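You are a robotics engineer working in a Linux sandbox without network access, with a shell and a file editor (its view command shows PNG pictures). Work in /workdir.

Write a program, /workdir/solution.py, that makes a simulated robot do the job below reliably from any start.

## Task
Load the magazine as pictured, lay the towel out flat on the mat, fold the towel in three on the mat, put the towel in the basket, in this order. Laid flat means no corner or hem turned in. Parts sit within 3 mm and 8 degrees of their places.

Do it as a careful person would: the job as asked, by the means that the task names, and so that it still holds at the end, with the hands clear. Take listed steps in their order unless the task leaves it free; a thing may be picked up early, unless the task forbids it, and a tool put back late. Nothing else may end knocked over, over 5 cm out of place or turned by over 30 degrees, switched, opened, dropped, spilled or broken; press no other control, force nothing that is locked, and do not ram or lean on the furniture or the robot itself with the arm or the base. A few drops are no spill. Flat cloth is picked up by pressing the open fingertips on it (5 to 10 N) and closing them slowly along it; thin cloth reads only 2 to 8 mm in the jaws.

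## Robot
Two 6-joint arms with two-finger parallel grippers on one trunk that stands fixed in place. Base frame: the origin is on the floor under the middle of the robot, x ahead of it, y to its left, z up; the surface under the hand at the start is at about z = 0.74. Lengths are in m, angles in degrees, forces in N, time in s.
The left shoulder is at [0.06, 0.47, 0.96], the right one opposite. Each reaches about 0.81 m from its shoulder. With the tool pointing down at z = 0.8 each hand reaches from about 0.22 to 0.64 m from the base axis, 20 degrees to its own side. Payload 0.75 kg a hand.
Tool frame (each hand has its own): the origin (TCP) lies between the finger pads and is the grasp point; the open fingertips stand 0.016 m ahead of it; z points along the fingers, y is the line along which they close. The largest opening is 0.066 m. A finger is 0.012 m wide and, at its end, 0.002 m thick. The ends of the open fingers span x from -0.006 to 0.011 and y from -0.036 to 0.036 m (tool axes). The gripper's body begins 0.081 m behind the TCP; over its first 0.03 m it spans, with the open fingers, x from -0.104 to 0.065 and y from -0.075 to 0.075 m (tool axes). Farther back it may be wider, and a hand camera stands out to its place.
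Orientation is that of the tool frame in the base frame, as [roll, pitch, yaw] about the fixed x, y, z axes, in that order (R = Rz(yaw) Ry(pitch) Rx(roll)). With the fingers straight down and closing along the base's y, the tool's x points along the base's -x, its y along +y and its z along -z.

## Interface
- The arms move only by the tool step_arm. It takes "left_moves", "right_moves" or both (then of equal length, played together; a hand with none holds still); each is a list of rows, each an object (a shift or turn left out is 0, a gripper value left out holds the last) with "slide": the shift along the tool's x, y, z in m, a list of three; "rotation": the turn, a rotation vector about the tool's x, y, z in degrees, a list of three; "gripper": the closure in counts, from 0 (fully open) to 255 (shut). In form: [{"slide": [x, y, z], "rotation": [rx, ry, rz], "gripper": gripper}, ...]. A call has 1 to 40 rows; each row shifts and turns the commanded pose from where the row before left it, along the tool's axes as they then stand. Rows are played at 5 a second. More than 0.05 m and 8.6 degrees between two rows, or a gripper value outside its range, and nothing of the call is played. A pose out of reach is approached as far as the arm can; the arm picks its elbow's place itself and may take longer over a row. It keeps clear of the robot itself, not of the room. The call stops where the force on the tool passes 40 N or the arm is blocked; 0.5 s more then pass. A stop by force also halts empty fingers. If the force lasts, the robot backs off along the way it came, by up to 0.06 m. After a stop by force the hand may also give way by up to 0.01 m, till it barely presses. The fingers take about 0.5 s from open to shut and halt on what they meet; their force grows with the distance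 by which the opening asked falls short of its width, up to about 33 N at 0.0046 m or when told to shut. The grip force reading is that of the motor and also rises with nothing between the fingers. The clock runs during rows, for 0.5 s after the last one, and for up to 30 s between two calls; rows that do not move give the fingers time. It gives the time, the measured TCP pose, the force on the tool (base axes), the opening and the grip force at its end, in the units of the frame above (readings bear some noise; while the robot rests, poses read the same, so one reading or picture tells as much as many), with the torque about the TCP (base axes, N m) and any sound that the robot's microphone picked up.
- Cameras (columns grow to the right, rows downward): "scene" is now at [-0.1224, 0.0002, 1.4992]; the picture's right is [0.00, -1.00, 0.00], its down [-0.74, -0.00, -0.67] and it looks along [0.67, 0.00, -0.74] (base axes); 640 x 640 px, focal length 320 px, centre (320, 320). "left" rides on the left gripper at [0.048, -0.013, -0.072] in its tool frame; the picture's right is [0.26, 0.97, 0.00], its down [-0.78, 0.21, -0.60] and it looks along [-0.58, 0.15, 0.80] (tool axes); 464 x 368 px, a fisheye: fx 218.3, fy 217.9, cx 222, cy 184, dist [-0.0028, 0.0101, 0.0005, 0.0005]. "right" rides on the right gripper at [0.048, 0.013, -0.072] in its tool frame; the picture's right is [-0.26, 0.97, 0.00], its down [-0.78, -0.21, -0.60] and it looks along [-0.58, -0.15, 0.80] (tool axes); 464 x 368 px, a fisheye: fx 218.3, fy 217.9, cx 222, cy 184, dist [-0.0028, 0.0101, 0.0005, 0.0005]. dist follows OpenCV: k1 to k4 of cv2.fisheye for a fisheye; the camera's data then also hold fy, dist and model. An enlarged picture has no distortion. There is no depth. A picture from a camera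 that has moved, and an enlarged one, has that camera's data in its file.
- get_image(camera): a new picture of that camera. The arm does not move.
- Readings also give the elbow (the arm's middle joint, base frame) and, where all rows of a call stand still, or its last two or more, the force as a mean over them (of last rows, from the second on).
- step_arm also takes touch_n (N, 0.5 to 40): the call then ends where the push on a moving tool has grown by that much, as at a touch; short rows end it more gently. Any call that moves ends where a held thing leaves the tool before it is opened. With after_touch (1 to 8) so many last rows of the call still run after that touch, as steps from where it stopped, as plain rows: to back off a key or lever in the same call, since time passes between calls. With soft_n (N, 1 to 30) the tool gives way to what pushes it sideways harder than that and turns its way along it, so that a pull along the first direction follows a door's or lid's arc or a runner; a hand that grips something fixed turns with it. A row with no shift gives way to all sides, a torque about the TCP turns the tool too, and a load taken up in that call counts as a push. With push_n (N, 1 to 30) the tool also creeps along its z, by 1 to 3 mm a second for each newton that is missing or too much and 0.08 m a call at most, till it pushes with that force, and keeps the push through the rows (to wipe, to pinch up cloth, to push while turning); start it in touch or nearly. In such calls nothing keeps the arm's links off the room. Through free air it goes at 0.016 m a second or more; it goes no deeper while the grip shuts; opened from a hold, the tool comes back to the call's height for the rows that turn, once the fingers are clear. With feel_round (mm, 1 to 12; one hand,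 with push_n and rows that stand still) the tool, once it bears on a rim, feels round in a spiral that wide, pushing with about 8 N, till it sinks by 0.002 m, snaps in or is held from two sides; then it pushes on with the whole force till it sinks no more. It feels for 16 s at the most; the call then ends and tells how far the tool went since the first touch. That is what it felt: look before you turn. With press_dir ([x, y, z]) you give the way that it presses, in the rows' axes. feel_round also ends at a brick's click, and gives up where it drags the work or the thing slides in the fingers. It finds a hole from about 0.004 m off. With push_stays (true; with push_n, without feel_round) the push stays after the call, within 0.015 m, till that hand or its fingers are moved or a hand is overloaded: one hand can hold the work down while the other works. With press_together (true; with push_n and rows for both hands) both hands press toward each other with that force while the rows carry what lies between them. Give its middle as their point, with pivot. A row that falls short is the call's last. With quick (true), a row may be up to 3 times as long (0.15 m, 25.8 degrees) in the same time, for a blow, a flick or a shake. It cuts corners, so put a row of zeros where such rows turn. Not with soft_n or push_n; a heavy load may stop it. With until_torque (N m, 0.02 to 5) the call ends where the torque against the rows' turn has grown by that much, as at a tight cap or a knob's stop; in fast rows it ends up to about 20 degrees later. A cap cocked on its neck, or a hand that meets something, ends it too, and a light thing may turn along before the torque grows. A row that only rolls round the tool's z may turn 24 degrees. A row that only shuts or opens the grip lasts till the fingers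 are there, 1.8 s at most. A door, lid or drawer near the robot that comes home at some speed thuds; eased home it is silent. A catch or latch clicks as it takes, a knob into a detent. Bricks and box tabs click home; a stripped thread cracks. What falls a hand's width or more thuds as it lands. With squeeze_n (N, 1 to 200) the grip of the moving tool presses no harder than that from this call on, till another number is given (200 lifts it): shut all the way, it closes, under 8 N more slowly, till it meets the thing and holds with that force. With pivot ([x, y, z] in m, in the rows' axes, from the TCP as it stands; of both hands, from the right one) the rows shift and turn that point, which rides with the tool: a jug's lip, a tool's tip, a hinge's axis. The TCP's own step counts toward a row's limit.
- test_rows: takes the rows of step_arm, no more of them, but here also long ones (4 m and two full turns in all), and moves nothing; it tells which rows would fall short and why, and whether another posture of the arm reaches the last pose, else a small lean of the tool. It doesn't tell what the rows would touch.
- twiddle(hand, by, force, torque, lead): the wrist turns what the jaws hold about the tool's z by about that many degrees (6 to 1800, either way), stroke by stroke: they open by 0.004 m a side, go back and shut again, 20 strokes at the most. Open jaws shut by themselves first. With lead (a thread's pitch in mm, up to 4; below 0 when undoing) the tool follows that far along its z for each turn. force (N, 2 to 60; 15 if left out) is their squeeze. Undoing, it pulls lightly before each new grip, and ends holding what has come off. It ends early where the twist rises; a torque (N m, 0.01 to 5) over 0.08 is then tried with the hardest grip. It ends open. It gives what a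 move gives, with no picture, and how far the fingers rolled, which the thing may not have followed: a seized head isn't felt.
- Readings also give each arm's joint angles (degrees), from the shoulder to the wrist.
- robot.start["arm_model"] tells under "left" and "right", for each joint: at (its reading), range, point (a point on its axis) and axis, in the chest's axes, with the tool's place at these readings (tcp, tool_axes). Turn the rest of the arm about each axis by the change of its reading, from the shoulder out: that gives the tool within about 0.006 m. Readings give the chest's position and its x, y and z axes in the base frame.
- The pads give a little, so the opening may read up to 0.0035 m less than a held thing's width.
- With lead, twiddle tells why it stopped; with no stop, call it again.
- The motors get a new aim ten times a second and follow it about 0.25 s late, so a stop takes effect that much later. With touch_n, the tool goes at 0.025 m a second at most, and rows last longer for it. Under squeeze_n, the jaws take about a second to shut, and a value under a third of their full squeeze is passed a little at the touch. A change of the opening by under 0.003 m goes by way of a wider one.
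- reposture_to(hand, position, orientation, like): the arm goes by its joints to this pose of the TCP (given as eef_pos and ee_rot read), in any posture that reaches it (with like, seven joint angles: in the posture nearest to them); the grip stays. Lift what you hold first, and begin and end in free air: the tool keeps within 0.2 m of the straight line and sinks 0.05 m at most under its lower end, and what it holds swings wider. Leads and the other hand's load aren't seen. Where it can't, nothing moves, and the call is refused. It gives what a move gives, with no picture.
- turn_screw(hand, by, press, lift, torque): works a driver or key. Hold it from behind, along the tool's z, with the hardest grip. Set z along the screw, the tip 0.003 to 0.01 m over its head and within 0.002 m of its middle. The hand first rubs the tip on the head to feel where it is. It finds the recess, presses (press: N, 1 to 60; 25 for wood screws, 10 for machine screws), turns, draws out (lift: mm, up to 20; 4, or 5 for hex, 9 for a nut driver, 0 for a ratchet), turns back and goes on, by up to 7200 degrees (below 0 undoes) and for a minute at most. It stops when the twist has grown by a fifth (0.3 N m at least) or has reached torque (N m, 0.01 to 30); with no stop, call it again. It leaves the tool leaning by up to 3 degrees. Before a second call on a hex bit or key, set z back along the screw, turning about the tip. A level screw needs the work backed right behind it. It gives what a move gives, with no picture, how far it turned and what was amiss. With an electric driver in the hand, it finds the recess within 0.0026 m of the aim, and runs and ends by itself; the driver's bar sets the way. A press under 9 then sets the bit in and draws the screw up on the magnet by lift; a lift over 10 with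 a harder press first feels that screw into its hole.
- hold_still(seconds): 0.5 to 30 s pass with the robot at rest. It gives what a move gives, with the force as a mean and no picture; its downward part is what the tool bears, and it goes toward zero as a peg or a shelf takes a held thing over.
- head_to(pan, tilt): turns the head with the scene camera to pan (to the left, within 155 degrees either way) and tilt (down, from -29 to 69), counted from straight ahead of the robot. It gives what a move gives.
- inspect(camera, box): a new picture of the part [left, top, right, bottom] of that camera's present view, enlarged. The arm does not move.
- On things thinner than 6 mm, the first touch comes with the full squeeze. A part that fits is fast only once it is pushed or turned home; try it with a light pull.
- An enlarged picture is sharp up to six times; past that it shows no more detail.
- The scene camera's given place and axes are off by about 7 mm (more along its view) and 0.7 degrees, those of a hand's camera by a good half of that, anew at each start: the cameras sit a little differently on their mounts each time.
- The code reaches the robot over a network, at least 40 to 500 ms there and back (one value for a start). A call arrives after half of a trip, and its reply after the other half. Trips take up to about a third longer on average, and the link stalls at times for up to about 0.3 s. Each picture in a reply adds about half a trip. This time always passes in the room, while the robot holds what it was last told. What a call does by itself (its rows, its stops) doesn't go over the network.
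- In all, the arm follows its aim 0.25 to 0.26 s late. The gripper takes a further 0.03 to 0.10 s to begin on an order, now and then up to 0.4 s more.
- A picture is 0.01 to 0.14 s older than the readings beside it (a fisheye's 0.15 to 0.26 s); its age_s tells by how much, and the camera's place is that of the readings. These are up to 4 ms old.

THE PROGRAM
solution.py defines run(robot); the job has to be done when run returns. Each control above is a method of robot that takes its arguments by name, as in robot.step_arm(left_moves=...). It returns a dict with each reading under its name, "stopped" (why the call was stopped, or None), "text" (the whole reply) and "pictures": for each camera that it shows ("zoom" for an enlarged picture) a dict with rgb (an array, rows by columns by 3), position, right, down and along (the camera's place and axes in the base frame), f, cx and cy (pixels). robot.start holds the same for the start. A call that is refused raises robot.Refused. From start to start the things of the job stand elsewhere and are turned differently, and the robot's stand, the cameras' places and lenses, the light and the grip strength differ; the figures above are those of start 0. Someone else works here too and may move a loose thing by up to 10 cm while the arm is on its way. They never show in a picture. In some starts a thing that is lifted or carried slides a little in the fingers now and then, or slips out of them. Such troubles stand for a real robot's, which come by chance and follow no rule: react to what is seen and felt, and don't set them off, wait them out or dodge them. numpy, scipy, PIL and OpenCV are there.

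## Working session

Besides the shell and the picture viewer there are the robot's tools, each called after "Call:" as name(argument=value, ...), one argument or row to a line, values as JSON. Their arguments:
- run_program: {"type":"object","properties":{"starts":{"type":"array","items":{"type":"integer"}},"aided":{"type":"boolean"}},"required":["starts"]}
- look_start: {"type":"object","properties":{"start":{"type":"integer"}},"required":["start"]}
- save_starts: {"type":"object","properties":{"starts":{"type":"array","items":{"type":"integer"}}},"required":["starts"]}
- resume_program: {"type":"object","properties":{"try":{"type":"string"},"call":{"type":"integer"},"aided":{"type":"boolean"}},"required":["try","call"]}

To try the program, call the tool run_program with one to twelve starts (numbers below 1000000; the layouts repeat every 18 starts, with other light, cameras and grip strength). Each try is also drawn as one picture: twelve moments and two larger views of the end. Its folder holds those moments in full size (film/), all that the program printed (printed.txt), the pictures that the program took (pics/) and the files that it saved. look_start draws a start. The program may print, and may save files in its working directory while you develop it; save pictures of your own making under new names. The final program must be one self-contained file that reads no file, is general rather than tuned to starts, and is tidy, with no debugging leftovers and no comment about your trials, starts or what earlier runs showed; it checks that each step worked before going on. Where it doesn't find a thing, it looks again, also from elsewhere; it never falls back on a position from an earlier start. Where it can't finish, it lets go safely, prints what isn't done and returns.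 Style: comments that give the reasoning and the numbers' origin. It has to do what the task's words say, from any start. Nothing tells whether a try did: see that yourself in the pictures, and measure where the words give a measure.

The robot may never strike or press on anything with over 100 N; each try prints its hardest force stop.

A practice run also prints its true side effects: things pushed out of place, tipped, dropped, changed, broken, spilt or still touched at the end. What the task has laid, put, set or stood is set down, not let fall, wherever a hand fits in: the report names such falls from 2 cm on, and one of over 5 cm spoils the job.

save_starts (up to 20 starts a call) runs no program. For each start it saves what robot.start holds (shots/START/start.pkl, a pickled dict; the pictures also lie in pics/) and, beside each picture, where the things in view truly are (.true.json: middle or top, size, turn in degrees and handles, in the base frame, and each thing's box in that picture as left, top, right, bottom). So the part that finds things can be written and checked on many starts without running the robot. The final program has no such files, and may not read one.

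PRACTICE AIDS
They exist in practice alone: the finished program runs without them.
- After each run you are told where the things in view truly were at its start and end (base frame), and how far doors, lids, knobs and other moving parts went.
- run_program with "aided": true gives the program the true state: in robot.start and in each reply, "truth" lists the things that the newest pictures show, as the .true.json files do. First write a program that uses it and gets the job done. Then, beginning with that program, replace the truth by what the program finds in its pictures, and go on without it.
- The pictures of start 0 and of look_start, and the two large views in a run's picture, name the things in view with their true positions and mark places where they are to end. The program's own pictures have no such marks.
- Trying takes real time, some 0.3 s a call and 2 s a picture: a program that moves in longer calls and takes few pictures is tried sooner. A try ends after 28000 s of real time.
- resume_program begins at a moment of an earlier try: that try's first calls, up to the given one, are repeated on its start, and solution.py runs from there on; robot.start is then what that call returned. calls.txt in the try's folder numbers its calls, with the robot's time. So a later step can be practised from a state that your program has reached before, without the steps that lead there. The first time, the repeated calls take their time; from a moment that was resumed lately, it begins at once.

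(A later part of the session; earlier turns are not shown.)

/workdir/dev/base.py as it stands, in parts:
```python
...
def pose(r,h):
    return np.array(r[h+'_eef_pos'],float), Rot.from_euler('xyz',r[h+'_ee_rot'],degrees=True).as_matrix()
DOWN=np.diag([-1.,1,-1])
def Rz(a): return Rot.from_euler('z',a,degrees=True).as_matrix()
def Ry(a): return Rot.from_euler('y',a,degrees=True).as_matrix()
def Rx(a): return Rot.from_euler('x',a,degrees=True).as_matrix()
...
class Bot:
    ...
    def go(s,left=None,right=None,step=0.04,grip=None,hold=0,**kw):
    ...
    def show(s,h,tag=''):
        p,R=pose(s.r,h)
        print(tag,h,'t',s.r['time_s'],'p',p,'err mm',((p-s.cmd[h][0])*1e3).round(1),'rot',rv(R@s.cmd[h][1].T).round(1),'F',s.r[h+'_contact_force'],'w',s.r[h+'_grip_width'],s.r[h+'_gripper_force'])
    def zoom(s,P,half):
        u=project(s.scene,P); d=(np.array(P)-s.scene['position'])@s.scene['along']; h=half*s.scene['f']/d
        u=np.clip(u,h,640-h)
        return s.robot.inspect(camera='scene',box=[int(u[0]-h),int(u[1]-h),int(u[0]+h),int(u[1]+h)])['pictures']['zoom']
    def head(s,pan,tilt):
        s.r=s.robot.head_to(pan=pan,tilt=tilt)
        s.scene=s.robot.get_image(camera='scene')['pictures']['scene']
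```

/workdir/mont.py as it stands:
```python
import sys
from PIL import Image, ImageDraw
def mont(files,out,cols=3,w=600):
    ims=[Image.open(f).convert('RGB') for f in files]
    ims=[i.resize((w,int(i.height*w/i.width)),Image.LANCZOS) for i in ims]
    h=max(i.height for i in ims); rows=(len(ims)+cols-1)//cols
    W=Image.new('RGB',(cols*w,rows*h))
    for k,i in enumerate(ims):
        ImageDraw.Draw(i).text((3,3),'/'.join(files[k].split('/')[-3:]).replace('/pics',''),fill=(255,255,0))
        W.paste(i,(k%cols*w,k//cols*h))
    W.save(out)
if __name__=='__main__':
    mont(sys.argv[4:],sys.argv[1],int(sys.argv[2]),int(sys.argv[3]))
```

View /workdir/m.png

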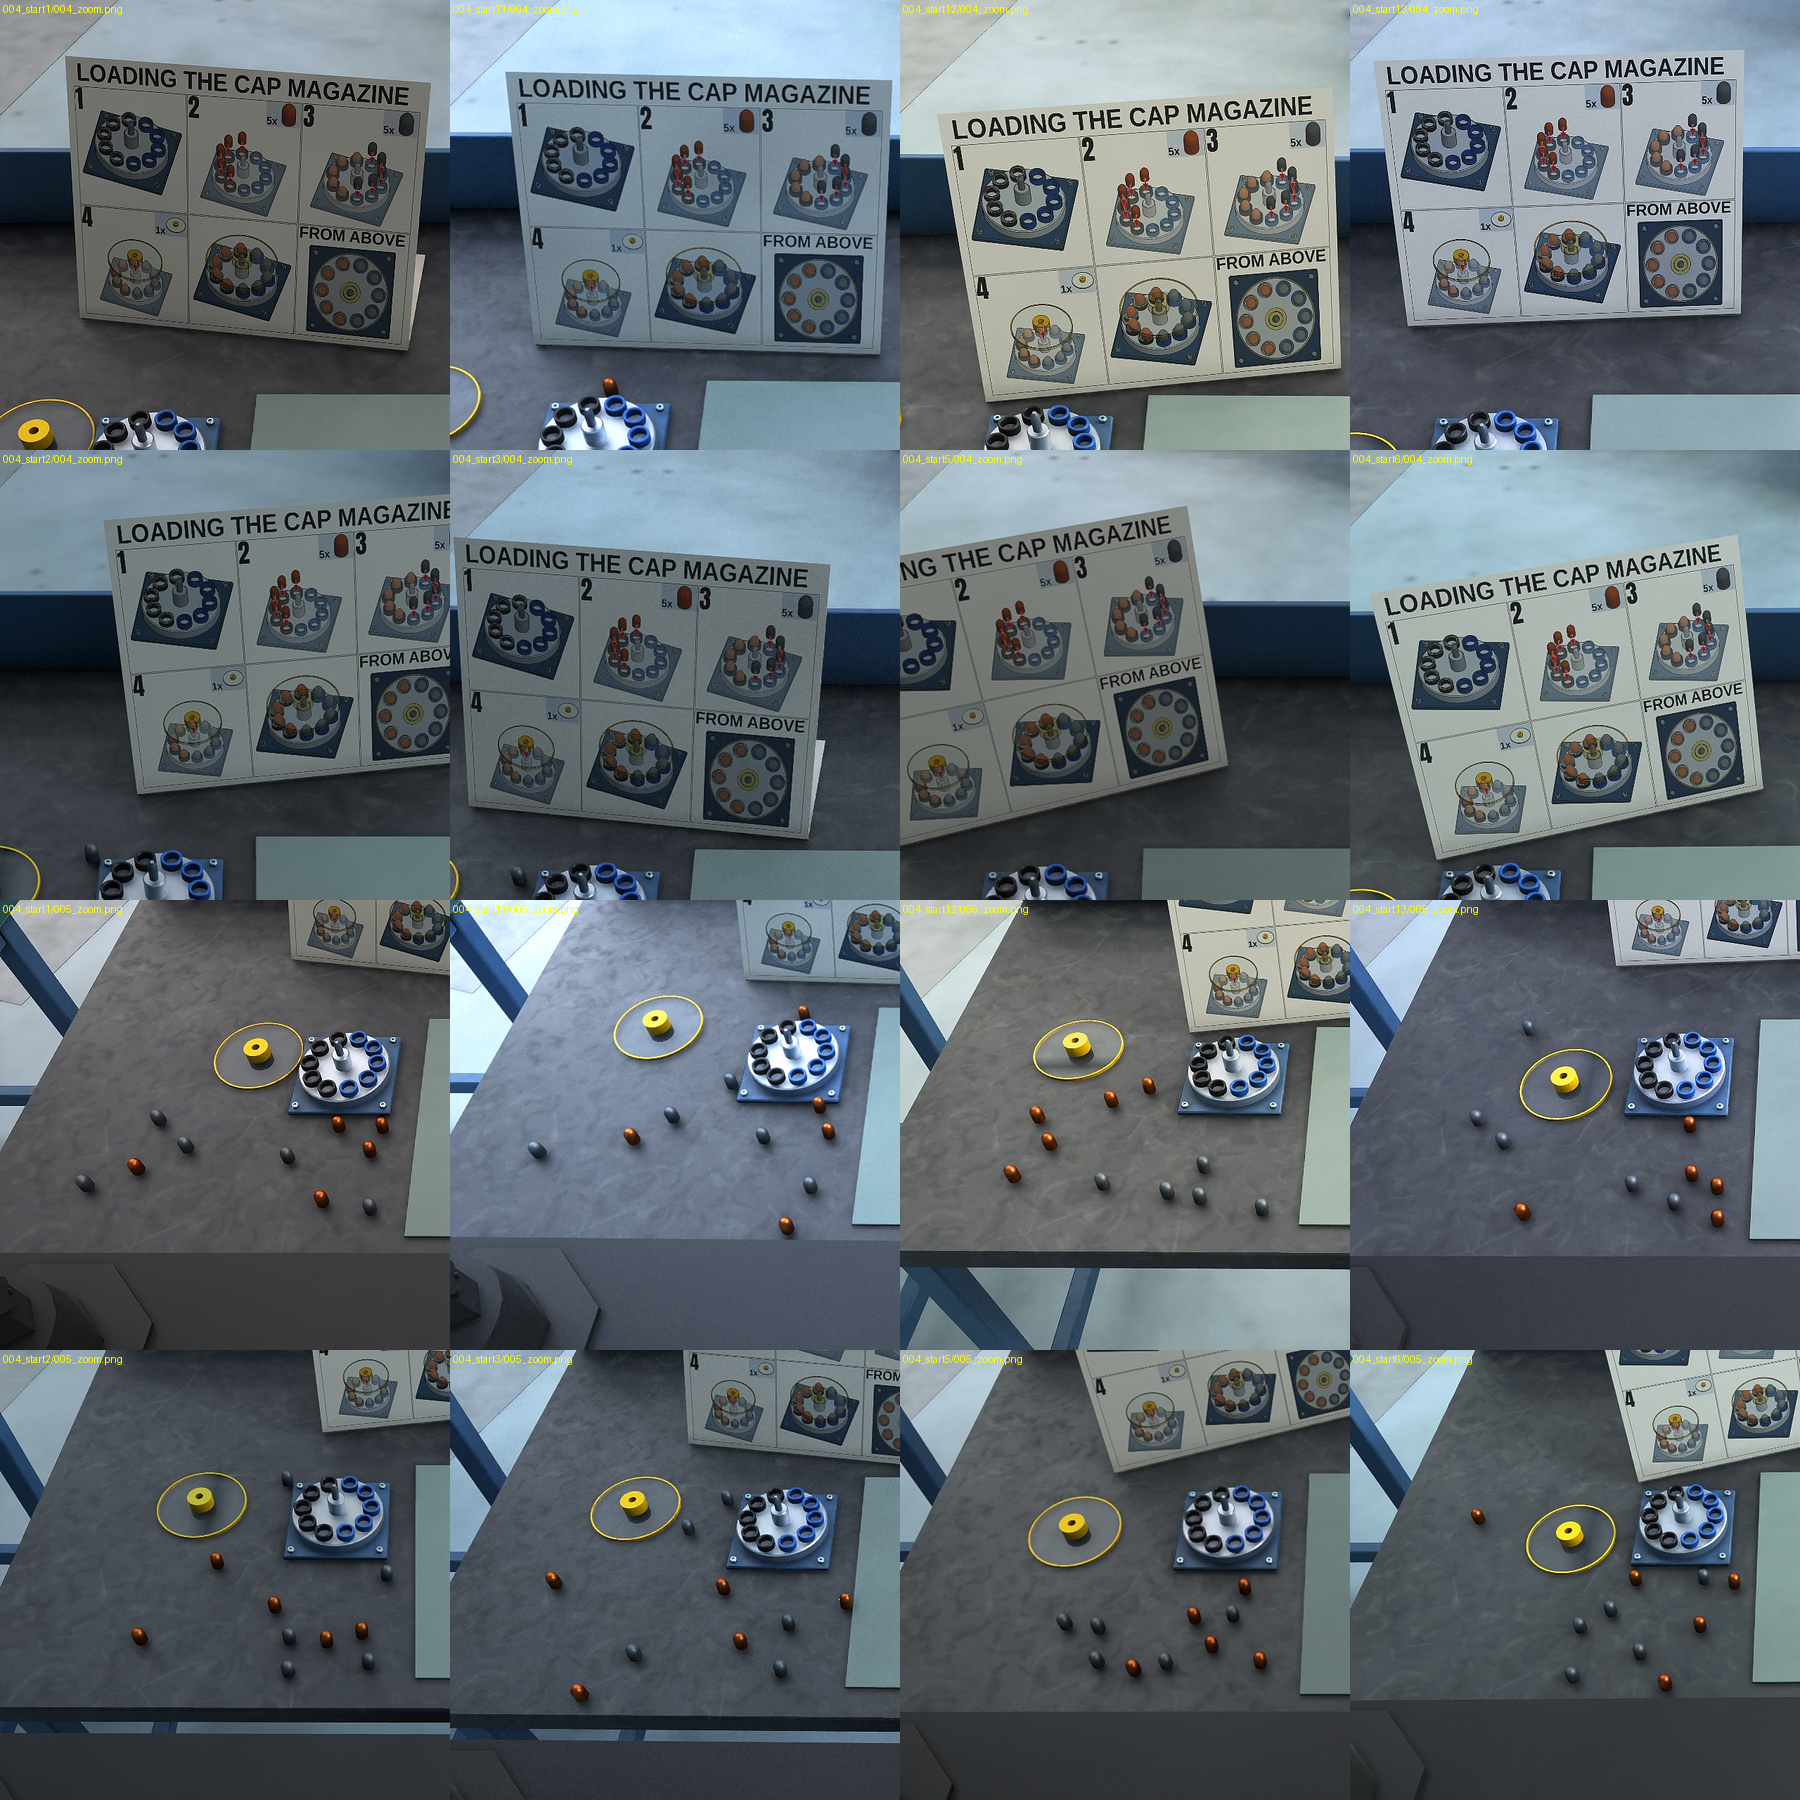

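View /workdir/m2.png

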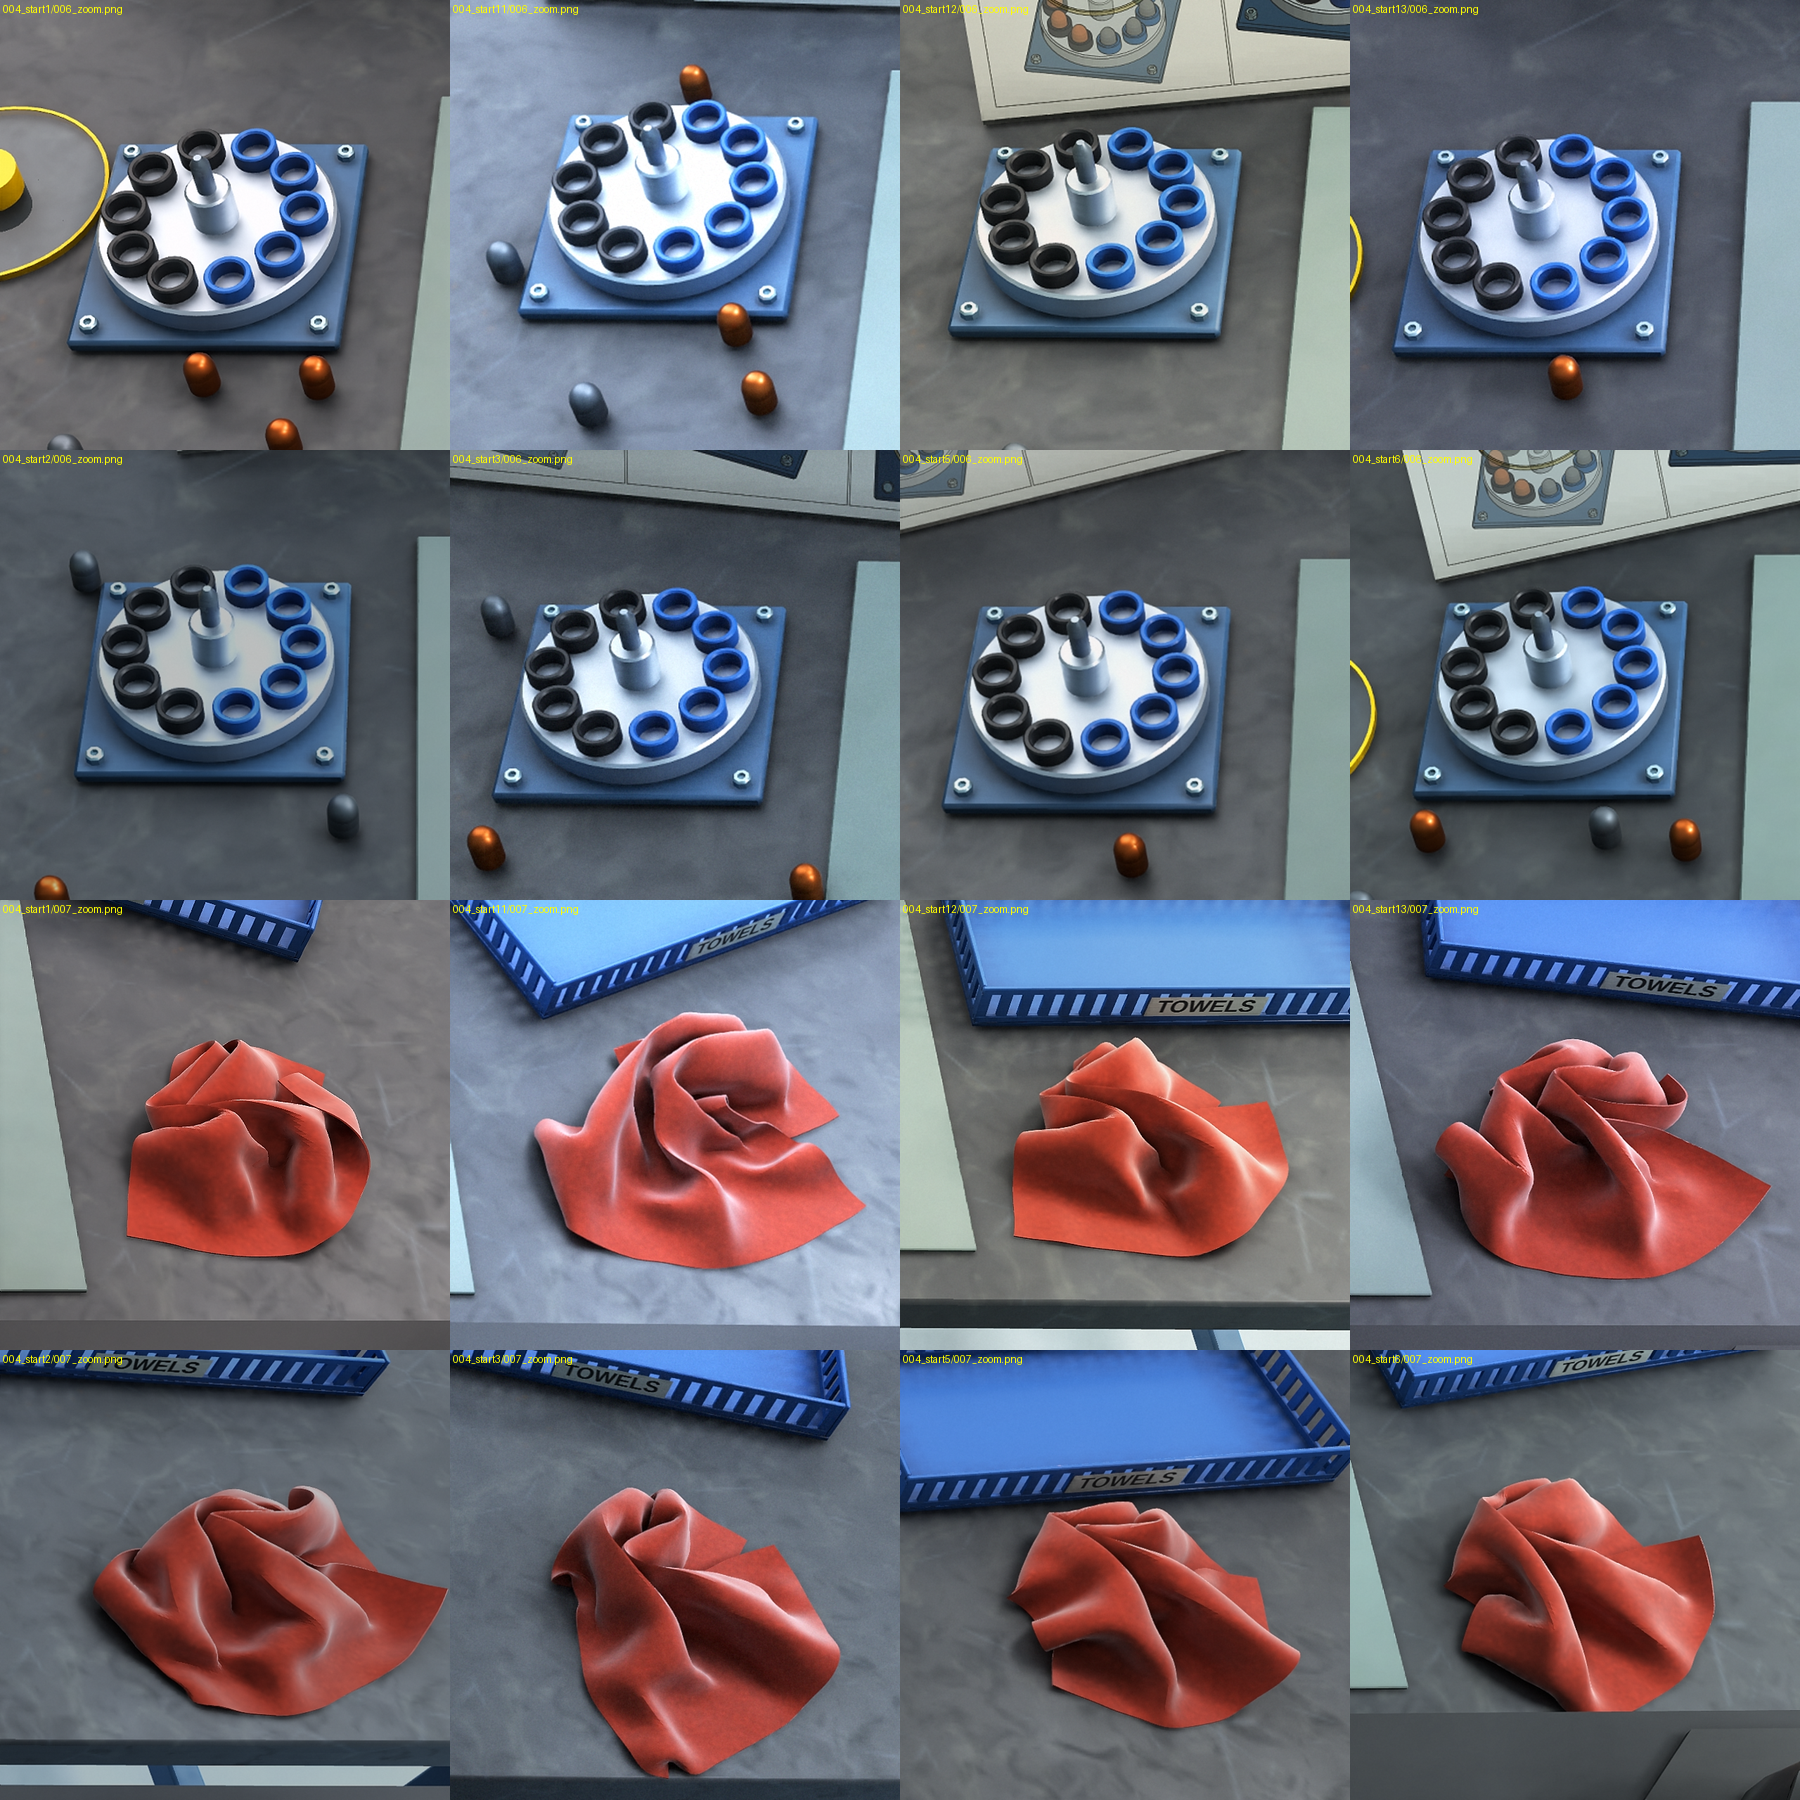

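```bash
cd /workdir; which gcc g++ cc clang tcc; python3 -c "import numba" ; python3 -c "import matplotlib"; python3 -m pip list 2>/dev/null; ls $(python3 -c "import numpy,os;print(os.path.dirname(os.path.dirname(numpy.__file__)))")
cat >> dev/base.py <<'E'
    def truth(s,name):
        s.r2=s.robot.get_image(camera='scene'); s.scene=s.r2['pictures']['scene']
        return [t for t in s.r2['truth'] if t['name']==name]
    def touch(s,h,depth,n=6,step=0.004):
        p,R=s.cmd[h]
        s.go(**{h:(p-[0,0,depth],R)},step=step,touch_n=n); s.show(h,'touch')
    def pinch(s,h,g0,push=7,n=10):
        rows=[{'gripper':g0}]*4+[{'gripper':int(g0+(255-g0)*(i+1)/n)} for i in range(n)]+[{}]*2
        s.r=s.robot.step_arm(**{h+'_moves':rows},push_n=push); print('pinch',s.r['stopped'],[l for l in s.r['text'].split('\n') if not l.startswith(('left_','right_','chest','head','time','left joints','right joints'))]); s.show(h,'pinched')
        s.cmd[h]=pose(s.r,h)
def TW(r):
    t=[t for t in r['truth'] if t['name']=='towel']
    return t[0] if t else None
E
cat > dev/e3.py <<'E'
def run(robot):
    b=Bot(robot); t0=time.time()
    b.go(left=([0.22,0.56,1.12],DOWN),right=([0.22,-0.58,1.12],DOWN))
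    b.head(-10,52)
    t=b.truth('towel')[0]; C=np.array(t['own_corners']); c=C[3]; m=np.array(t['centre'])
    d=m-c; d[2]=0; d/=np.linalg.norm(d); p=c+d*0.03
    a=np.degrees(np.arctan2(d[1],d[0])); R=Rz(a)@DOWN
    b.go(right=([p[0],p[1],0.87],R),grip=120)
    b.go(right=([p[0],p[1],0.785],R)); b.show('right')
    robot.get_image(camera='right')
    b.touch('right',0.05)
    b.zoom(p,0.1)
    print('wall',time.time()-t0)
    b.pinch('right',120)
    print('wall',time.time()-t0)
    b.zoom(p,0.1); robot.get_image(camera='right')
    b.go(right=([p[0],p[1],0.85],R),step=0.02); b.show('right'); b.zoom(p,0.2)
    print('wall',time.time()-t0)
    b.go(right=([0.38,-0.2,1.21],Rz(30)@Ry(-30)@DOWN),step=0.03,hold=5); b.show('right'); print(TW(b.r))
    print('wall',time.time()-t0)
    b.zoom([0.38,-0.2,1.03],0.22)
    for a in (70,110,-10,-50):
        b.go(right=([0.38,-0.2,1.21],Rz(a)@Ry(-10)@DOWN),step=0.03,hold=5); b.show('right'); print(TW(b.r))
        b.zoom([0.38,-0.2,1.03],0.22)
    print('wall',time.time()-t0)
E
cat dev/base.py dev/e3.py > solution.py
```

```text
OpenGL
PIL
__pycache__
absl
absl_py-2.2.2.dist-info
etils
etils-1.12.0.dist-info
fsspec
fsspec-2024.12.0.dist-info
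glfw
glfw-2.10.0.dist-info
importlib_resources
importlib_resources-6.4.4.dist-info
mujoco
mujoco-3.10.0.dist-info
mujoco.libs
numpy
numpy-2.3.5.dist-info
numpy.libs
pillow-12.3.0.dist-info
pillow.libs
pyopengl-3.1.10.dist-info
scipy
scipy-1.16.1.dist-info
scipy.libs
typing_extensions-4.15.0.dist-info
typing_extensions.py
zipp
zipp-3.21.0.dist-info
which: no gcc in (/usr/local/sbin:/usr/local/bin:/usr/sbin:/usr/bin:/sbin:/bin)
which: no g++ in (/usr/local/sbin:/usr/local/bin:/usr/sbin:/usr/bin:/sbin:/bin)
which: no cc in (/usr/local/sbin:/usr/local/bin:/usr/sbin:/usr/bin:/sbin:/bin)
which: no clang in (/usr/local/sbin:/usr/local/bin:/usr/sbin:/usr/bin:/sbin:/bin)
which: no tcc in (/usr/local/sbin:/usr/local/bin:/usr/sbin:/usr/bin:/sbin:/bin)
Traceback (most recent call last):
  File "<string>", line 1, in <module>
    import numba
ModuleNotFoundError: No module named 'numba'
Traceback (most recent call last):
  File "<string>", line 1, in <module>
    import matplotlib
ModuleNotFoundError: No module named 'matplotlib'
```

Call:
run_program(
  starts=[0],
  aided=true,
)

```text
start 0: the program ran to its end; ended at 44 s after 24 calls; force stops 0; side effects: none; picture: runs/005_start0/film.png
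truly, at the start (base frame, m): plain weld tip middle [0.448, 0.213, 0.751], turned 18.0 degrees; plain weld tip middle [0.493, 0.367, 0.751], turned -99.0 degrees; plain weld tip middle [0.407, 0.33, 0.751], turned 72.0 degrees; plain weld tip middle [0.455, 0.5, 0.751], turned 86.0 degrees; plain weld tip middle [0.417, 0.292, 0.751], turned 19.0 degrees; coated weld tip middle [0.507, 0.185, 0.751], turned -117.0 degrees; coated weld tip middle [0.344, 0.35, 0.751], turned -109.0 degrees; coated weld tip middle [0.396, 0.485, 0.751], turned -16.0 degrees; coated weld tip middle [0.432, 0.372, 0.751], turned 55.0 degrees; coated weld tip middle [0.478, 0.319, 0.751], turned 169.0 degrees; magazine cover middle [0.62, 0.415, 0.75], turned 9.0 degrees; towel middle [0.464, -0.33, 0.759], its own corners [[0.489, -0.303, 0.741], [0.511, -0.411, 0.741], [0.496, -0.441, 0.748], [0.361, -0.245, 0.741]], 35% lying open; mat top [0.52, -0.025, 0.744], turned -90.0 degrees; basket top [0.672, -0.422, 0.744], turned -93.0 degrees
truly, at the end (base frame, m): plain weld tip middle [0.448, 0.213, 0.751], turned 18.0 degrees; plain weld tip middle [0.493, 0.367, 0.751], turned -99.0 degrees; plain weld tip middle [0.407, 0.33, 0.751], turned 72.0 degrees; plain weld tip middle [0.455, 0.5, 0.751], turned 86.0 degrees; plain weld tip middle [0.417, 0.292, 0.751], turned 19.0 degrees; coated weld tip middle [0.507, 0.185, 0.751], turned -117.0 degrees; coated weld tip middle [0.344, 0.35, 0.751], turned -109.0 degrees; coated weld tip middle [0.396, 0.485, 0.751], turned -16.0 degrees; coated weld tip middle [0.432, 0.372, 0.751], turned 55.0 degrees; coated weld tip middle [0.478, 0.319, 0.751], turned 169.0 degrees; magazine cover middle [0.62, 0.415, 0.75], turned 9.0 degrees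; towel middle [0.464, -0.327, 0.759], its own corners [[0.488, -0.303, 0.741], [0.511, -0.411, 0.741], [0.481, -0.447, 0.749], [0.37, -0.231, 0.741]], 35% lying open; mat top [0.52, -0.025, 0.744], turned -90.0 degrees; basket top [0.672, -0.422, 0.744], turned -93.0 degrees

pinch None []
pinched right t 20.0 p [ 0.3933 -0.2574  0.7564] err mm [ 5.   2.2 -1.3] rot [ 0.6 -1.4 -0.1] F [-6.2, -5.4, 12.1] w 0.0 26.1
wall 25.132380723953247
 right t 23.3 p [ 0.3756 -0.2681  0.8306] err mm [ -8.5  -4.  -19.4] rot [-1.2  2.4  0.2] F [0.1, 0.3, -8.4] w 0.0 25.8
wall 34.158626079559326
 right t 28.5 p [ 0.3834 -0.1998  1.1979] err mm [  3.4   0.2 -12.1] rot [-0.9  1.4 -0.3] F [-5.4, -5.1, -7.7] w 0.0 25.7
{'name': 'towel', 'centre': [0.464, -0.327, 0.759], 'corners': [[0.532, -0.293, 0.775], [0.37, -0.231, 0.741], [0.368, -0.388, 0.757], [0.481, -0.447, 0.749]], 'top_z': 0.794, 'own_corners': [[0.488, -0.303, 0.741], [0.511, -0.411, 0.741], [0.481, -0.447, 0.749], [0.37, -0.231, 0.741]], 'lies_open': 0.35}
wall 37.026538372039795
 right t 32.3 p [ 0.3819 -0.1996  1.2046] err mm [ 1.9  0.4 -5.4] rot [-0.5  1.   0. ] F [-13.9, -10.0, -15.0] w 0.0 25.4
{'name': 'towel', 'centre': [0.464, -0.327, 0.759], 'corners': [[0.532, -0.293, 0.775], [0.37, -0.231, 0.741], [0.368, -0.388, 0.757], [0.481, -0.447, 0.749]], 'top_z': 0.794, 'own_corners': [[0.488, -0.303, 0.741], [0.511, -0.411, 0.741], [0.481, -0.447, 0.749], [0.37, -0.231, 0.741]], 'lies_open': 0.35}
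 right t 35.1 p [ 0.3821 -0.1982  1.2031] err mm [ 2.1  1.8 -6.9] rot [-0.6  0.6 -8.1] F [-14.5, -9.6, -14.2] w 0.0 25.4
{'name': 'towel', 'centre': [0.464, -0.327, 0.759], 'corners': [[0.532, -0.293, 0.775], [0.37, -0.231, 0.741], [0.368, -0.388, 0.757], [0.481, -0.447, 0.749]], 'top_z': 0.794, 'own_corners': [[0.488, -0.303, 0.741], [0.511, -0.411, 0.741], [0.481, -0.447, 0.749], [0.37, -0.231, 0.741]], 'lies_open': 0.35}
 right t 40.8 p [ 0.3824 -0.1996  1.2022] err mm [ 2.4  0.4 -7.8] rot [-0.2  0.8 -7.7] F [-12.1, -12.1, -14.5] w 0.0 25.9
{'name': 'towel', 'centre': [0.464, -0.327, 0.759], 'corners': [[0.532, -0.293, 0.775], [0.37, -0.231, 0.741], [0.368, -0.388, 0.757], [0.481, -0.447, 0.749]], 'top_z': 0.794, 'own_corners': [[0.488, -0.303, 0.741], [0.511, -0.411, 0.741], [0.481, -0.447, 0.749], [0.37, -0.231, 0.741]], 'lies_open': 0.35}
 right t 42.8 p [ 0.3826 -0.2007  1.2008] err mm [ 2.6 -0.7 -9.2] rot [ 0.1  0.7 22.5] F [-10.8, -10.7, -12.1] w 0.0 25.7
{'name': 'towel', 'centre': [0.464, -0.327, 0.759], 'corners': [[0.532, -0.293, 0.775], [0.37, -0.231, 0.741], [0.368, -0.388, 0.757], [0.481, -0.447, 0.749]], 'top_z': 0.794, 'own_corners': [[0.488, -0.303, 0.741], [0.511, -0.411, 0.741], [0.481, -0.447, 0.749], [0.37, -0.231, 0.741]], 'lies_open': 0.35}
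wall 52.02186679840088
```

```bash
cd /workdir; d=$(ls -d runs/* | tail -1); cat $d/printed.txt | cut -c1-400; python3 mont.py m.png 4 450 $(ls $d/pics/*.png | tail -10)
```

```text
 right t 10.9 p [ 0.3875 -0.2606  0.7921] err mm [3.4 3.5 7.1] rot [ 0.8 -0.6  0.1] F [2.5, 0.7, 4.5] w 0.035 0.0
STOP stopped in row 12 (right hand): the force on the tool changed by as much as was asked; the commanded pose now lies on the row's line, as far along as the tool got
touch right t 15.1 p [ 0.3883 -0.2596  0.7577] err mm [0. 0. 0.] rot [0. 0. 0.] F [-1.3, -0.8, 0.8] w 0.0348 0.1
wall 15.317151308059692
pinch None []
pinched right t 20.0 p [ 0.3933 -0.2574  0.7564] err mm [ 5.   2.2 -1.3] rot [ 0.6 -1.4 -0.1] F [-6.2, -5.4, 12.1] w 0.0 26.1
wall 25.132380723953247
 right t 23.3 p [ 0.3756 -0.2681  0.8306] err mm [ -8.5  -4.  -19.4] rot [-1.2  2.4  0.2] F [0.1, 0.3, -8.4] w 0.0 25.8
wall 34.158626079559326
 right t 28.5 p [ 0.3834 -0.1998  1.1979] err mm [  3.4   0.2 -12.1] rot [-0.9  1.4 -0.3] F [-5.4, -5.1, -7.7] w 0.0 25.7
{'name': 'towel', 'centre': [0.464, -0.327, 0.759], 'corners': [[0.532, -0.293, 0.775], [0.37, -0.231, 0.741], [0.368, -0.388, 0.757], [0.481, -0.447, 0.749]], 'top_z': 0.794, 'own_corners': [[0.488, -0.303, 0.741], [0.511, -0.411, 0.741], [0.481, -0.447, 0.749], [0.37, -0.231, 0.741]], 'lies_open': 0.35}
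wall 37.026538372039795
 right t 32.3 p [ 0.3819 -0.1996  1.2046] err mm [ 1.9  0.4 -5.4] rot [-0.5  1.   0. ] F [-13.9, -10.0, -15.0] w 0.0 25.4
{'name': 'towel', 'centre': [0.464, -0.327, 0.759], 'corners': [[0.532, -0.293, 0.775], [0.37, -0.231, 0.741], [0.368, -0.388, 0.757], [0.481, -0.447, 0.749]], 'top_z': 0.794, 'own_corners': [[0.488, -0.303, 0.741], [0.511, -0.411, 0.741], [0.481, -0.447, 0.749], [0.37, -0.231, 0.741]], 'lies_open': 0.35}
 right t 35.1 p [ 0.3821 -0.1982  1.2031] err mm [ 2.1  1.8 -6.9] rot [-0.6  0.6 -8.1] F [-14.5, -9.6, -14.2] w 0.0 25.4
{'name': 'towel', 'centre': [0.464, -0.327, 0.759], 'corners': [[0.532, -0.293, 0.775], [0.37, -0.231, 0.741], [0.368, -0.388, 0.757], [0.481, -0.447, 0.749]], 'top_z': 0.794, 'own_corners': [[0.488, -0.303, 0.741], [0.511, -0.411, 0.741], [0.481, -0.447, 0.749], [0.37, -0.231, 0.741]], 'lies_open': 0.35}
 right t 40.8 p [ 0.3824 -0.1996  1.2022] err mm [ 2.4  0.4 -7.8] rot [-0.2  0.8 -7.7] F [-12.1, -12.1, -14.5] w 0.0 25.9
{'name': 'towel', 'centre': [0.464, -0.327, 0.759], 'corners': [[0.532, -0.293, 0.775], [0.37, -0.231, 0.741], [0.368, -0.388, 0.757], [0.481, -0.447, 0.749]], 'top_z': 0.794, 'own_corners': [[0.488, -0.303, 0.741], [0.511, -0.411, 0.741], [0.481, -0.447, 0.749], [0.37, -0.231, 0.741]], 'lies_open': 0.35}
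 right t 42.8 p [ 0.3826 -0.2007  1.2008] err mm [ 2.6 -0.7 -9.2] rot [ 0.1  0.7 22.5] F [-10.8, -10.7, -12.1] w 0.0 25.7
{'name': 'towel', 'centre': [0.464, -0.327, 0.759], 'corners': [[0.532, -0.293, 0.775], [0.37, -0.231, 0.741], [0.368, -0.388, 0.757], [0.481, -0.447, 0.749]], 'top_z': 0.794, 'own_corners': [[0.488, -0.303, 0.741], [0.511, -0.411, 0.741], [0.481, -0.447, 0.749], [0.37, -0.231, 0.741]], 'lies_open': 0.35}
wall 52.02186679840088
```

View /workdir/m.png

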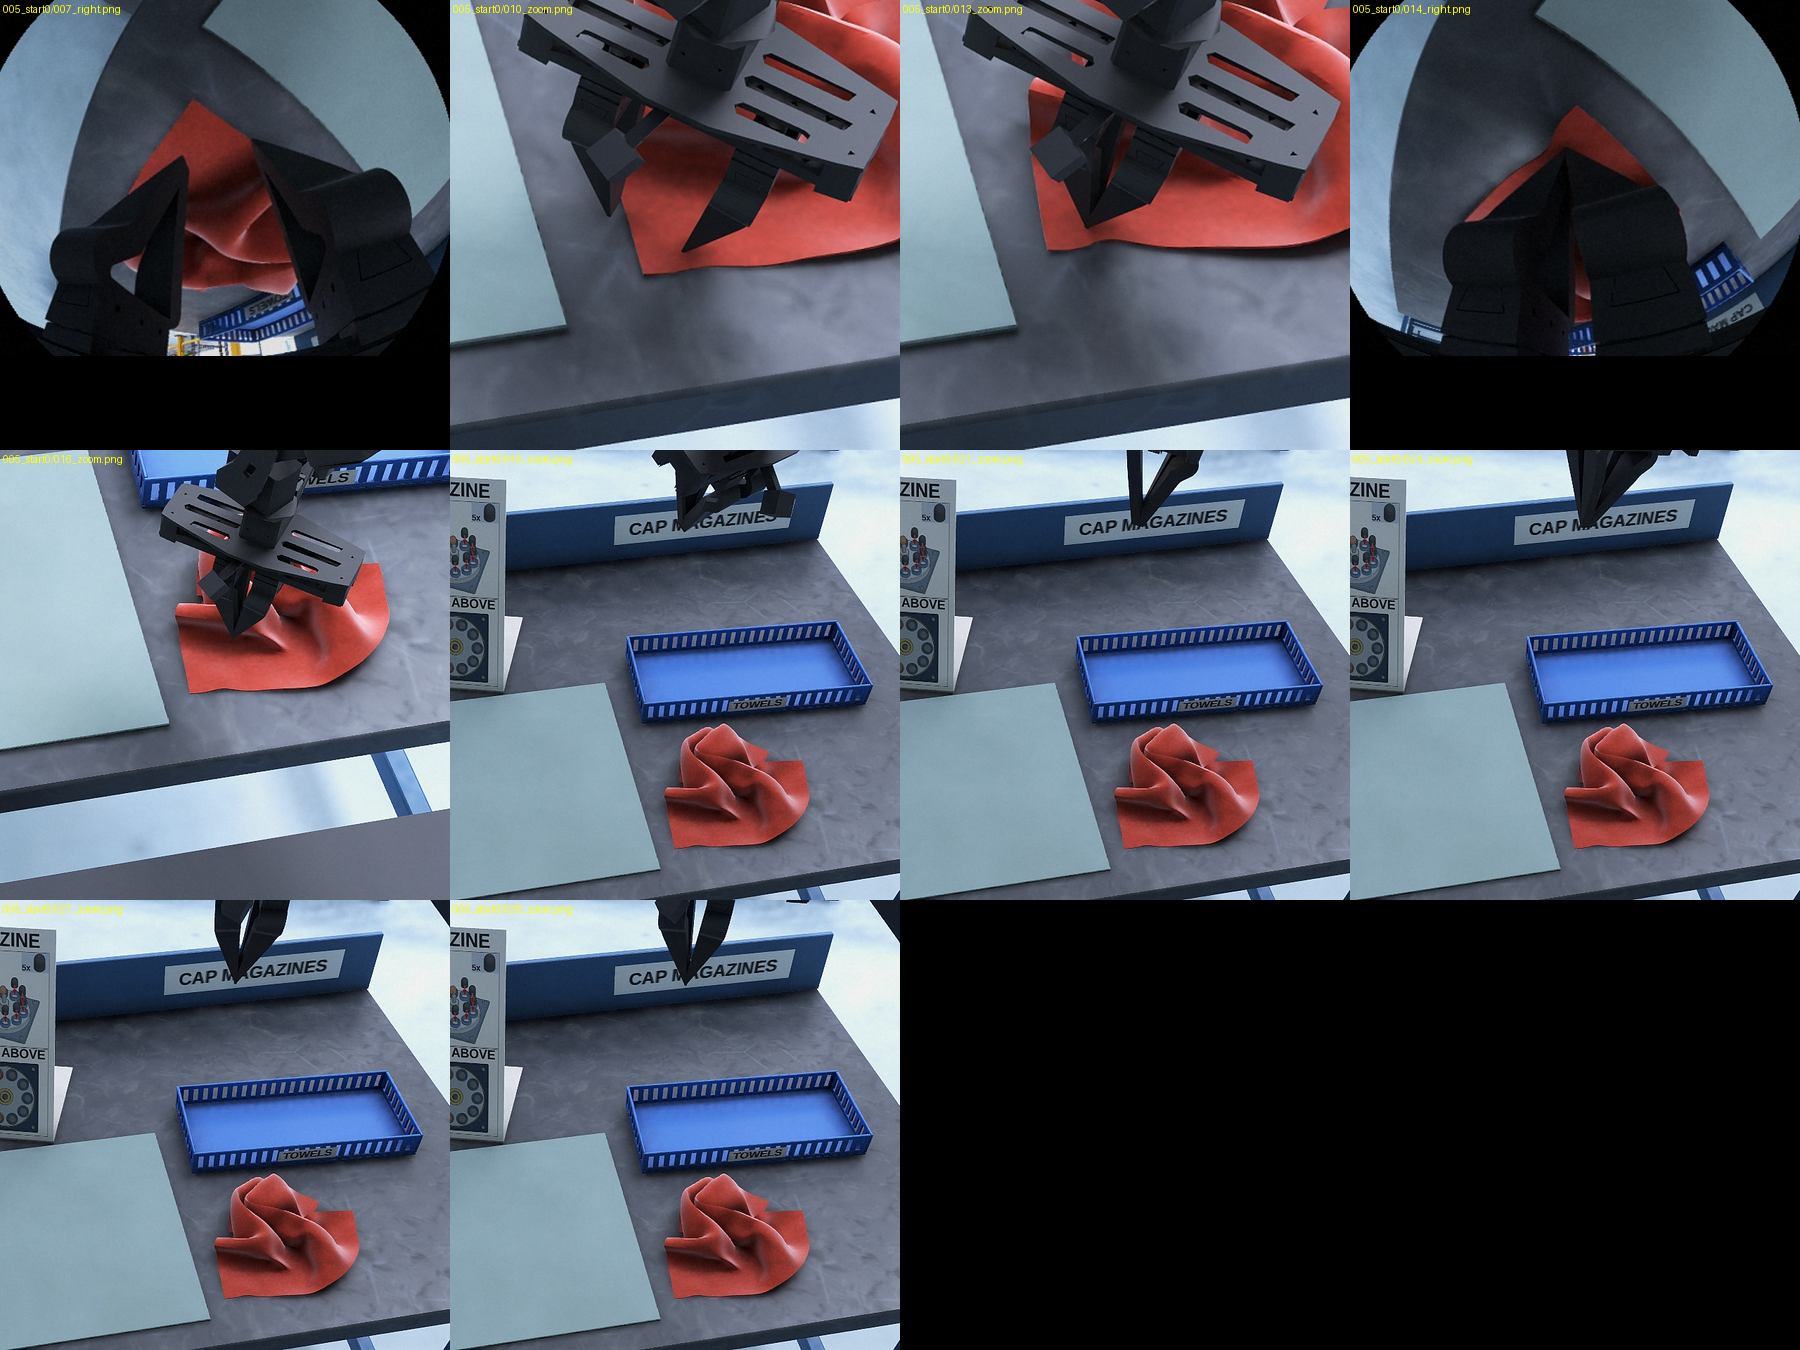

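```bash
cd /workdir; cat > dev/e4.py <<'E'
def run(robot):
    b=Bot(robot); t0=time.time()
    T=robot.start['truth']; mat=np.array([t for t in T if t['name']=='mat'][0]['top'])
    park={'left':([0.22,0.56,1.12],DOWN),'right':([0.22,-0.58,1.12],DOWN)}
    b.go(**park); b.head(0,52)
    D={'start':robot.start,'scene':b.scene,'mat':mat,'views':[],'fing':[]}
    D['matzoom']=b.zoom(mat,0.27)
    rng=np.random.default_rng(int(abs(mat[0]*1000+mat[1]*333)))
    for h,sg in(('left',1),('right',-1)):
        for k in range(26):
            p=np.array([rng.uniform(0.24,0.46),mat[1]+sg*rng.uniform(-0.03,0.36),rng.uniform(0.87,1.1)])
            yaw=np.degrees(np.arctan2(mat[1]-p[1],mat[0]+0.1-p[0]))+rng.uniform(-30,30)
            R=Rz(yaw)@Ry(rng.uniform(-25,20))@Rx(rng.uniform(-15,15))@DOWN
            if k==0: p=np.array([mat[0]-0.12,mat[1]+sg*0.1,0.88]); R=Rz(-sg*30)@DOWN
            rows=b.rows(h,p,R,4)
            t=robot.test_rows(**{h+'_moves':rows})
            if 'short' in t['text']: print(k,t['text'][:100]); continue
            b.go(**{h:(p,R)},hold=2)
            pic=robot.get_image(camera=h)['pictures'][h]
            D['views'].append(dict(h=h,r={k:v for k,v in b.r.items() if k!='truth'},pic=pic,cmd=b.cmd[h]))
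            if k==0:
                for g in (0,100,170,255):
                    b.go(**{h:(p,R)},grip=g,hold=3)
                    z=robot.inspect(camera=h,box=[110,60,334,284])['pictures']['zoom']
                    f=robot.get_image(camera=h)['pictures'][h]
                    D['fing'].append(dict(h=h,r={k:v for k,v in b.r.items() if k!='truth'},pic=z,full=f))
                b.go(**{h:(p,R)},grip=0,hold=3)
        b.go(**{h:park[h]})
    pickle.dump(D,open('cal.pkl','wb'))
    print('wall',time.time()-t0,len(D['views']))
E
cat dev/base.py dev/e4.py > solution.py
```

```text
(no output)
```

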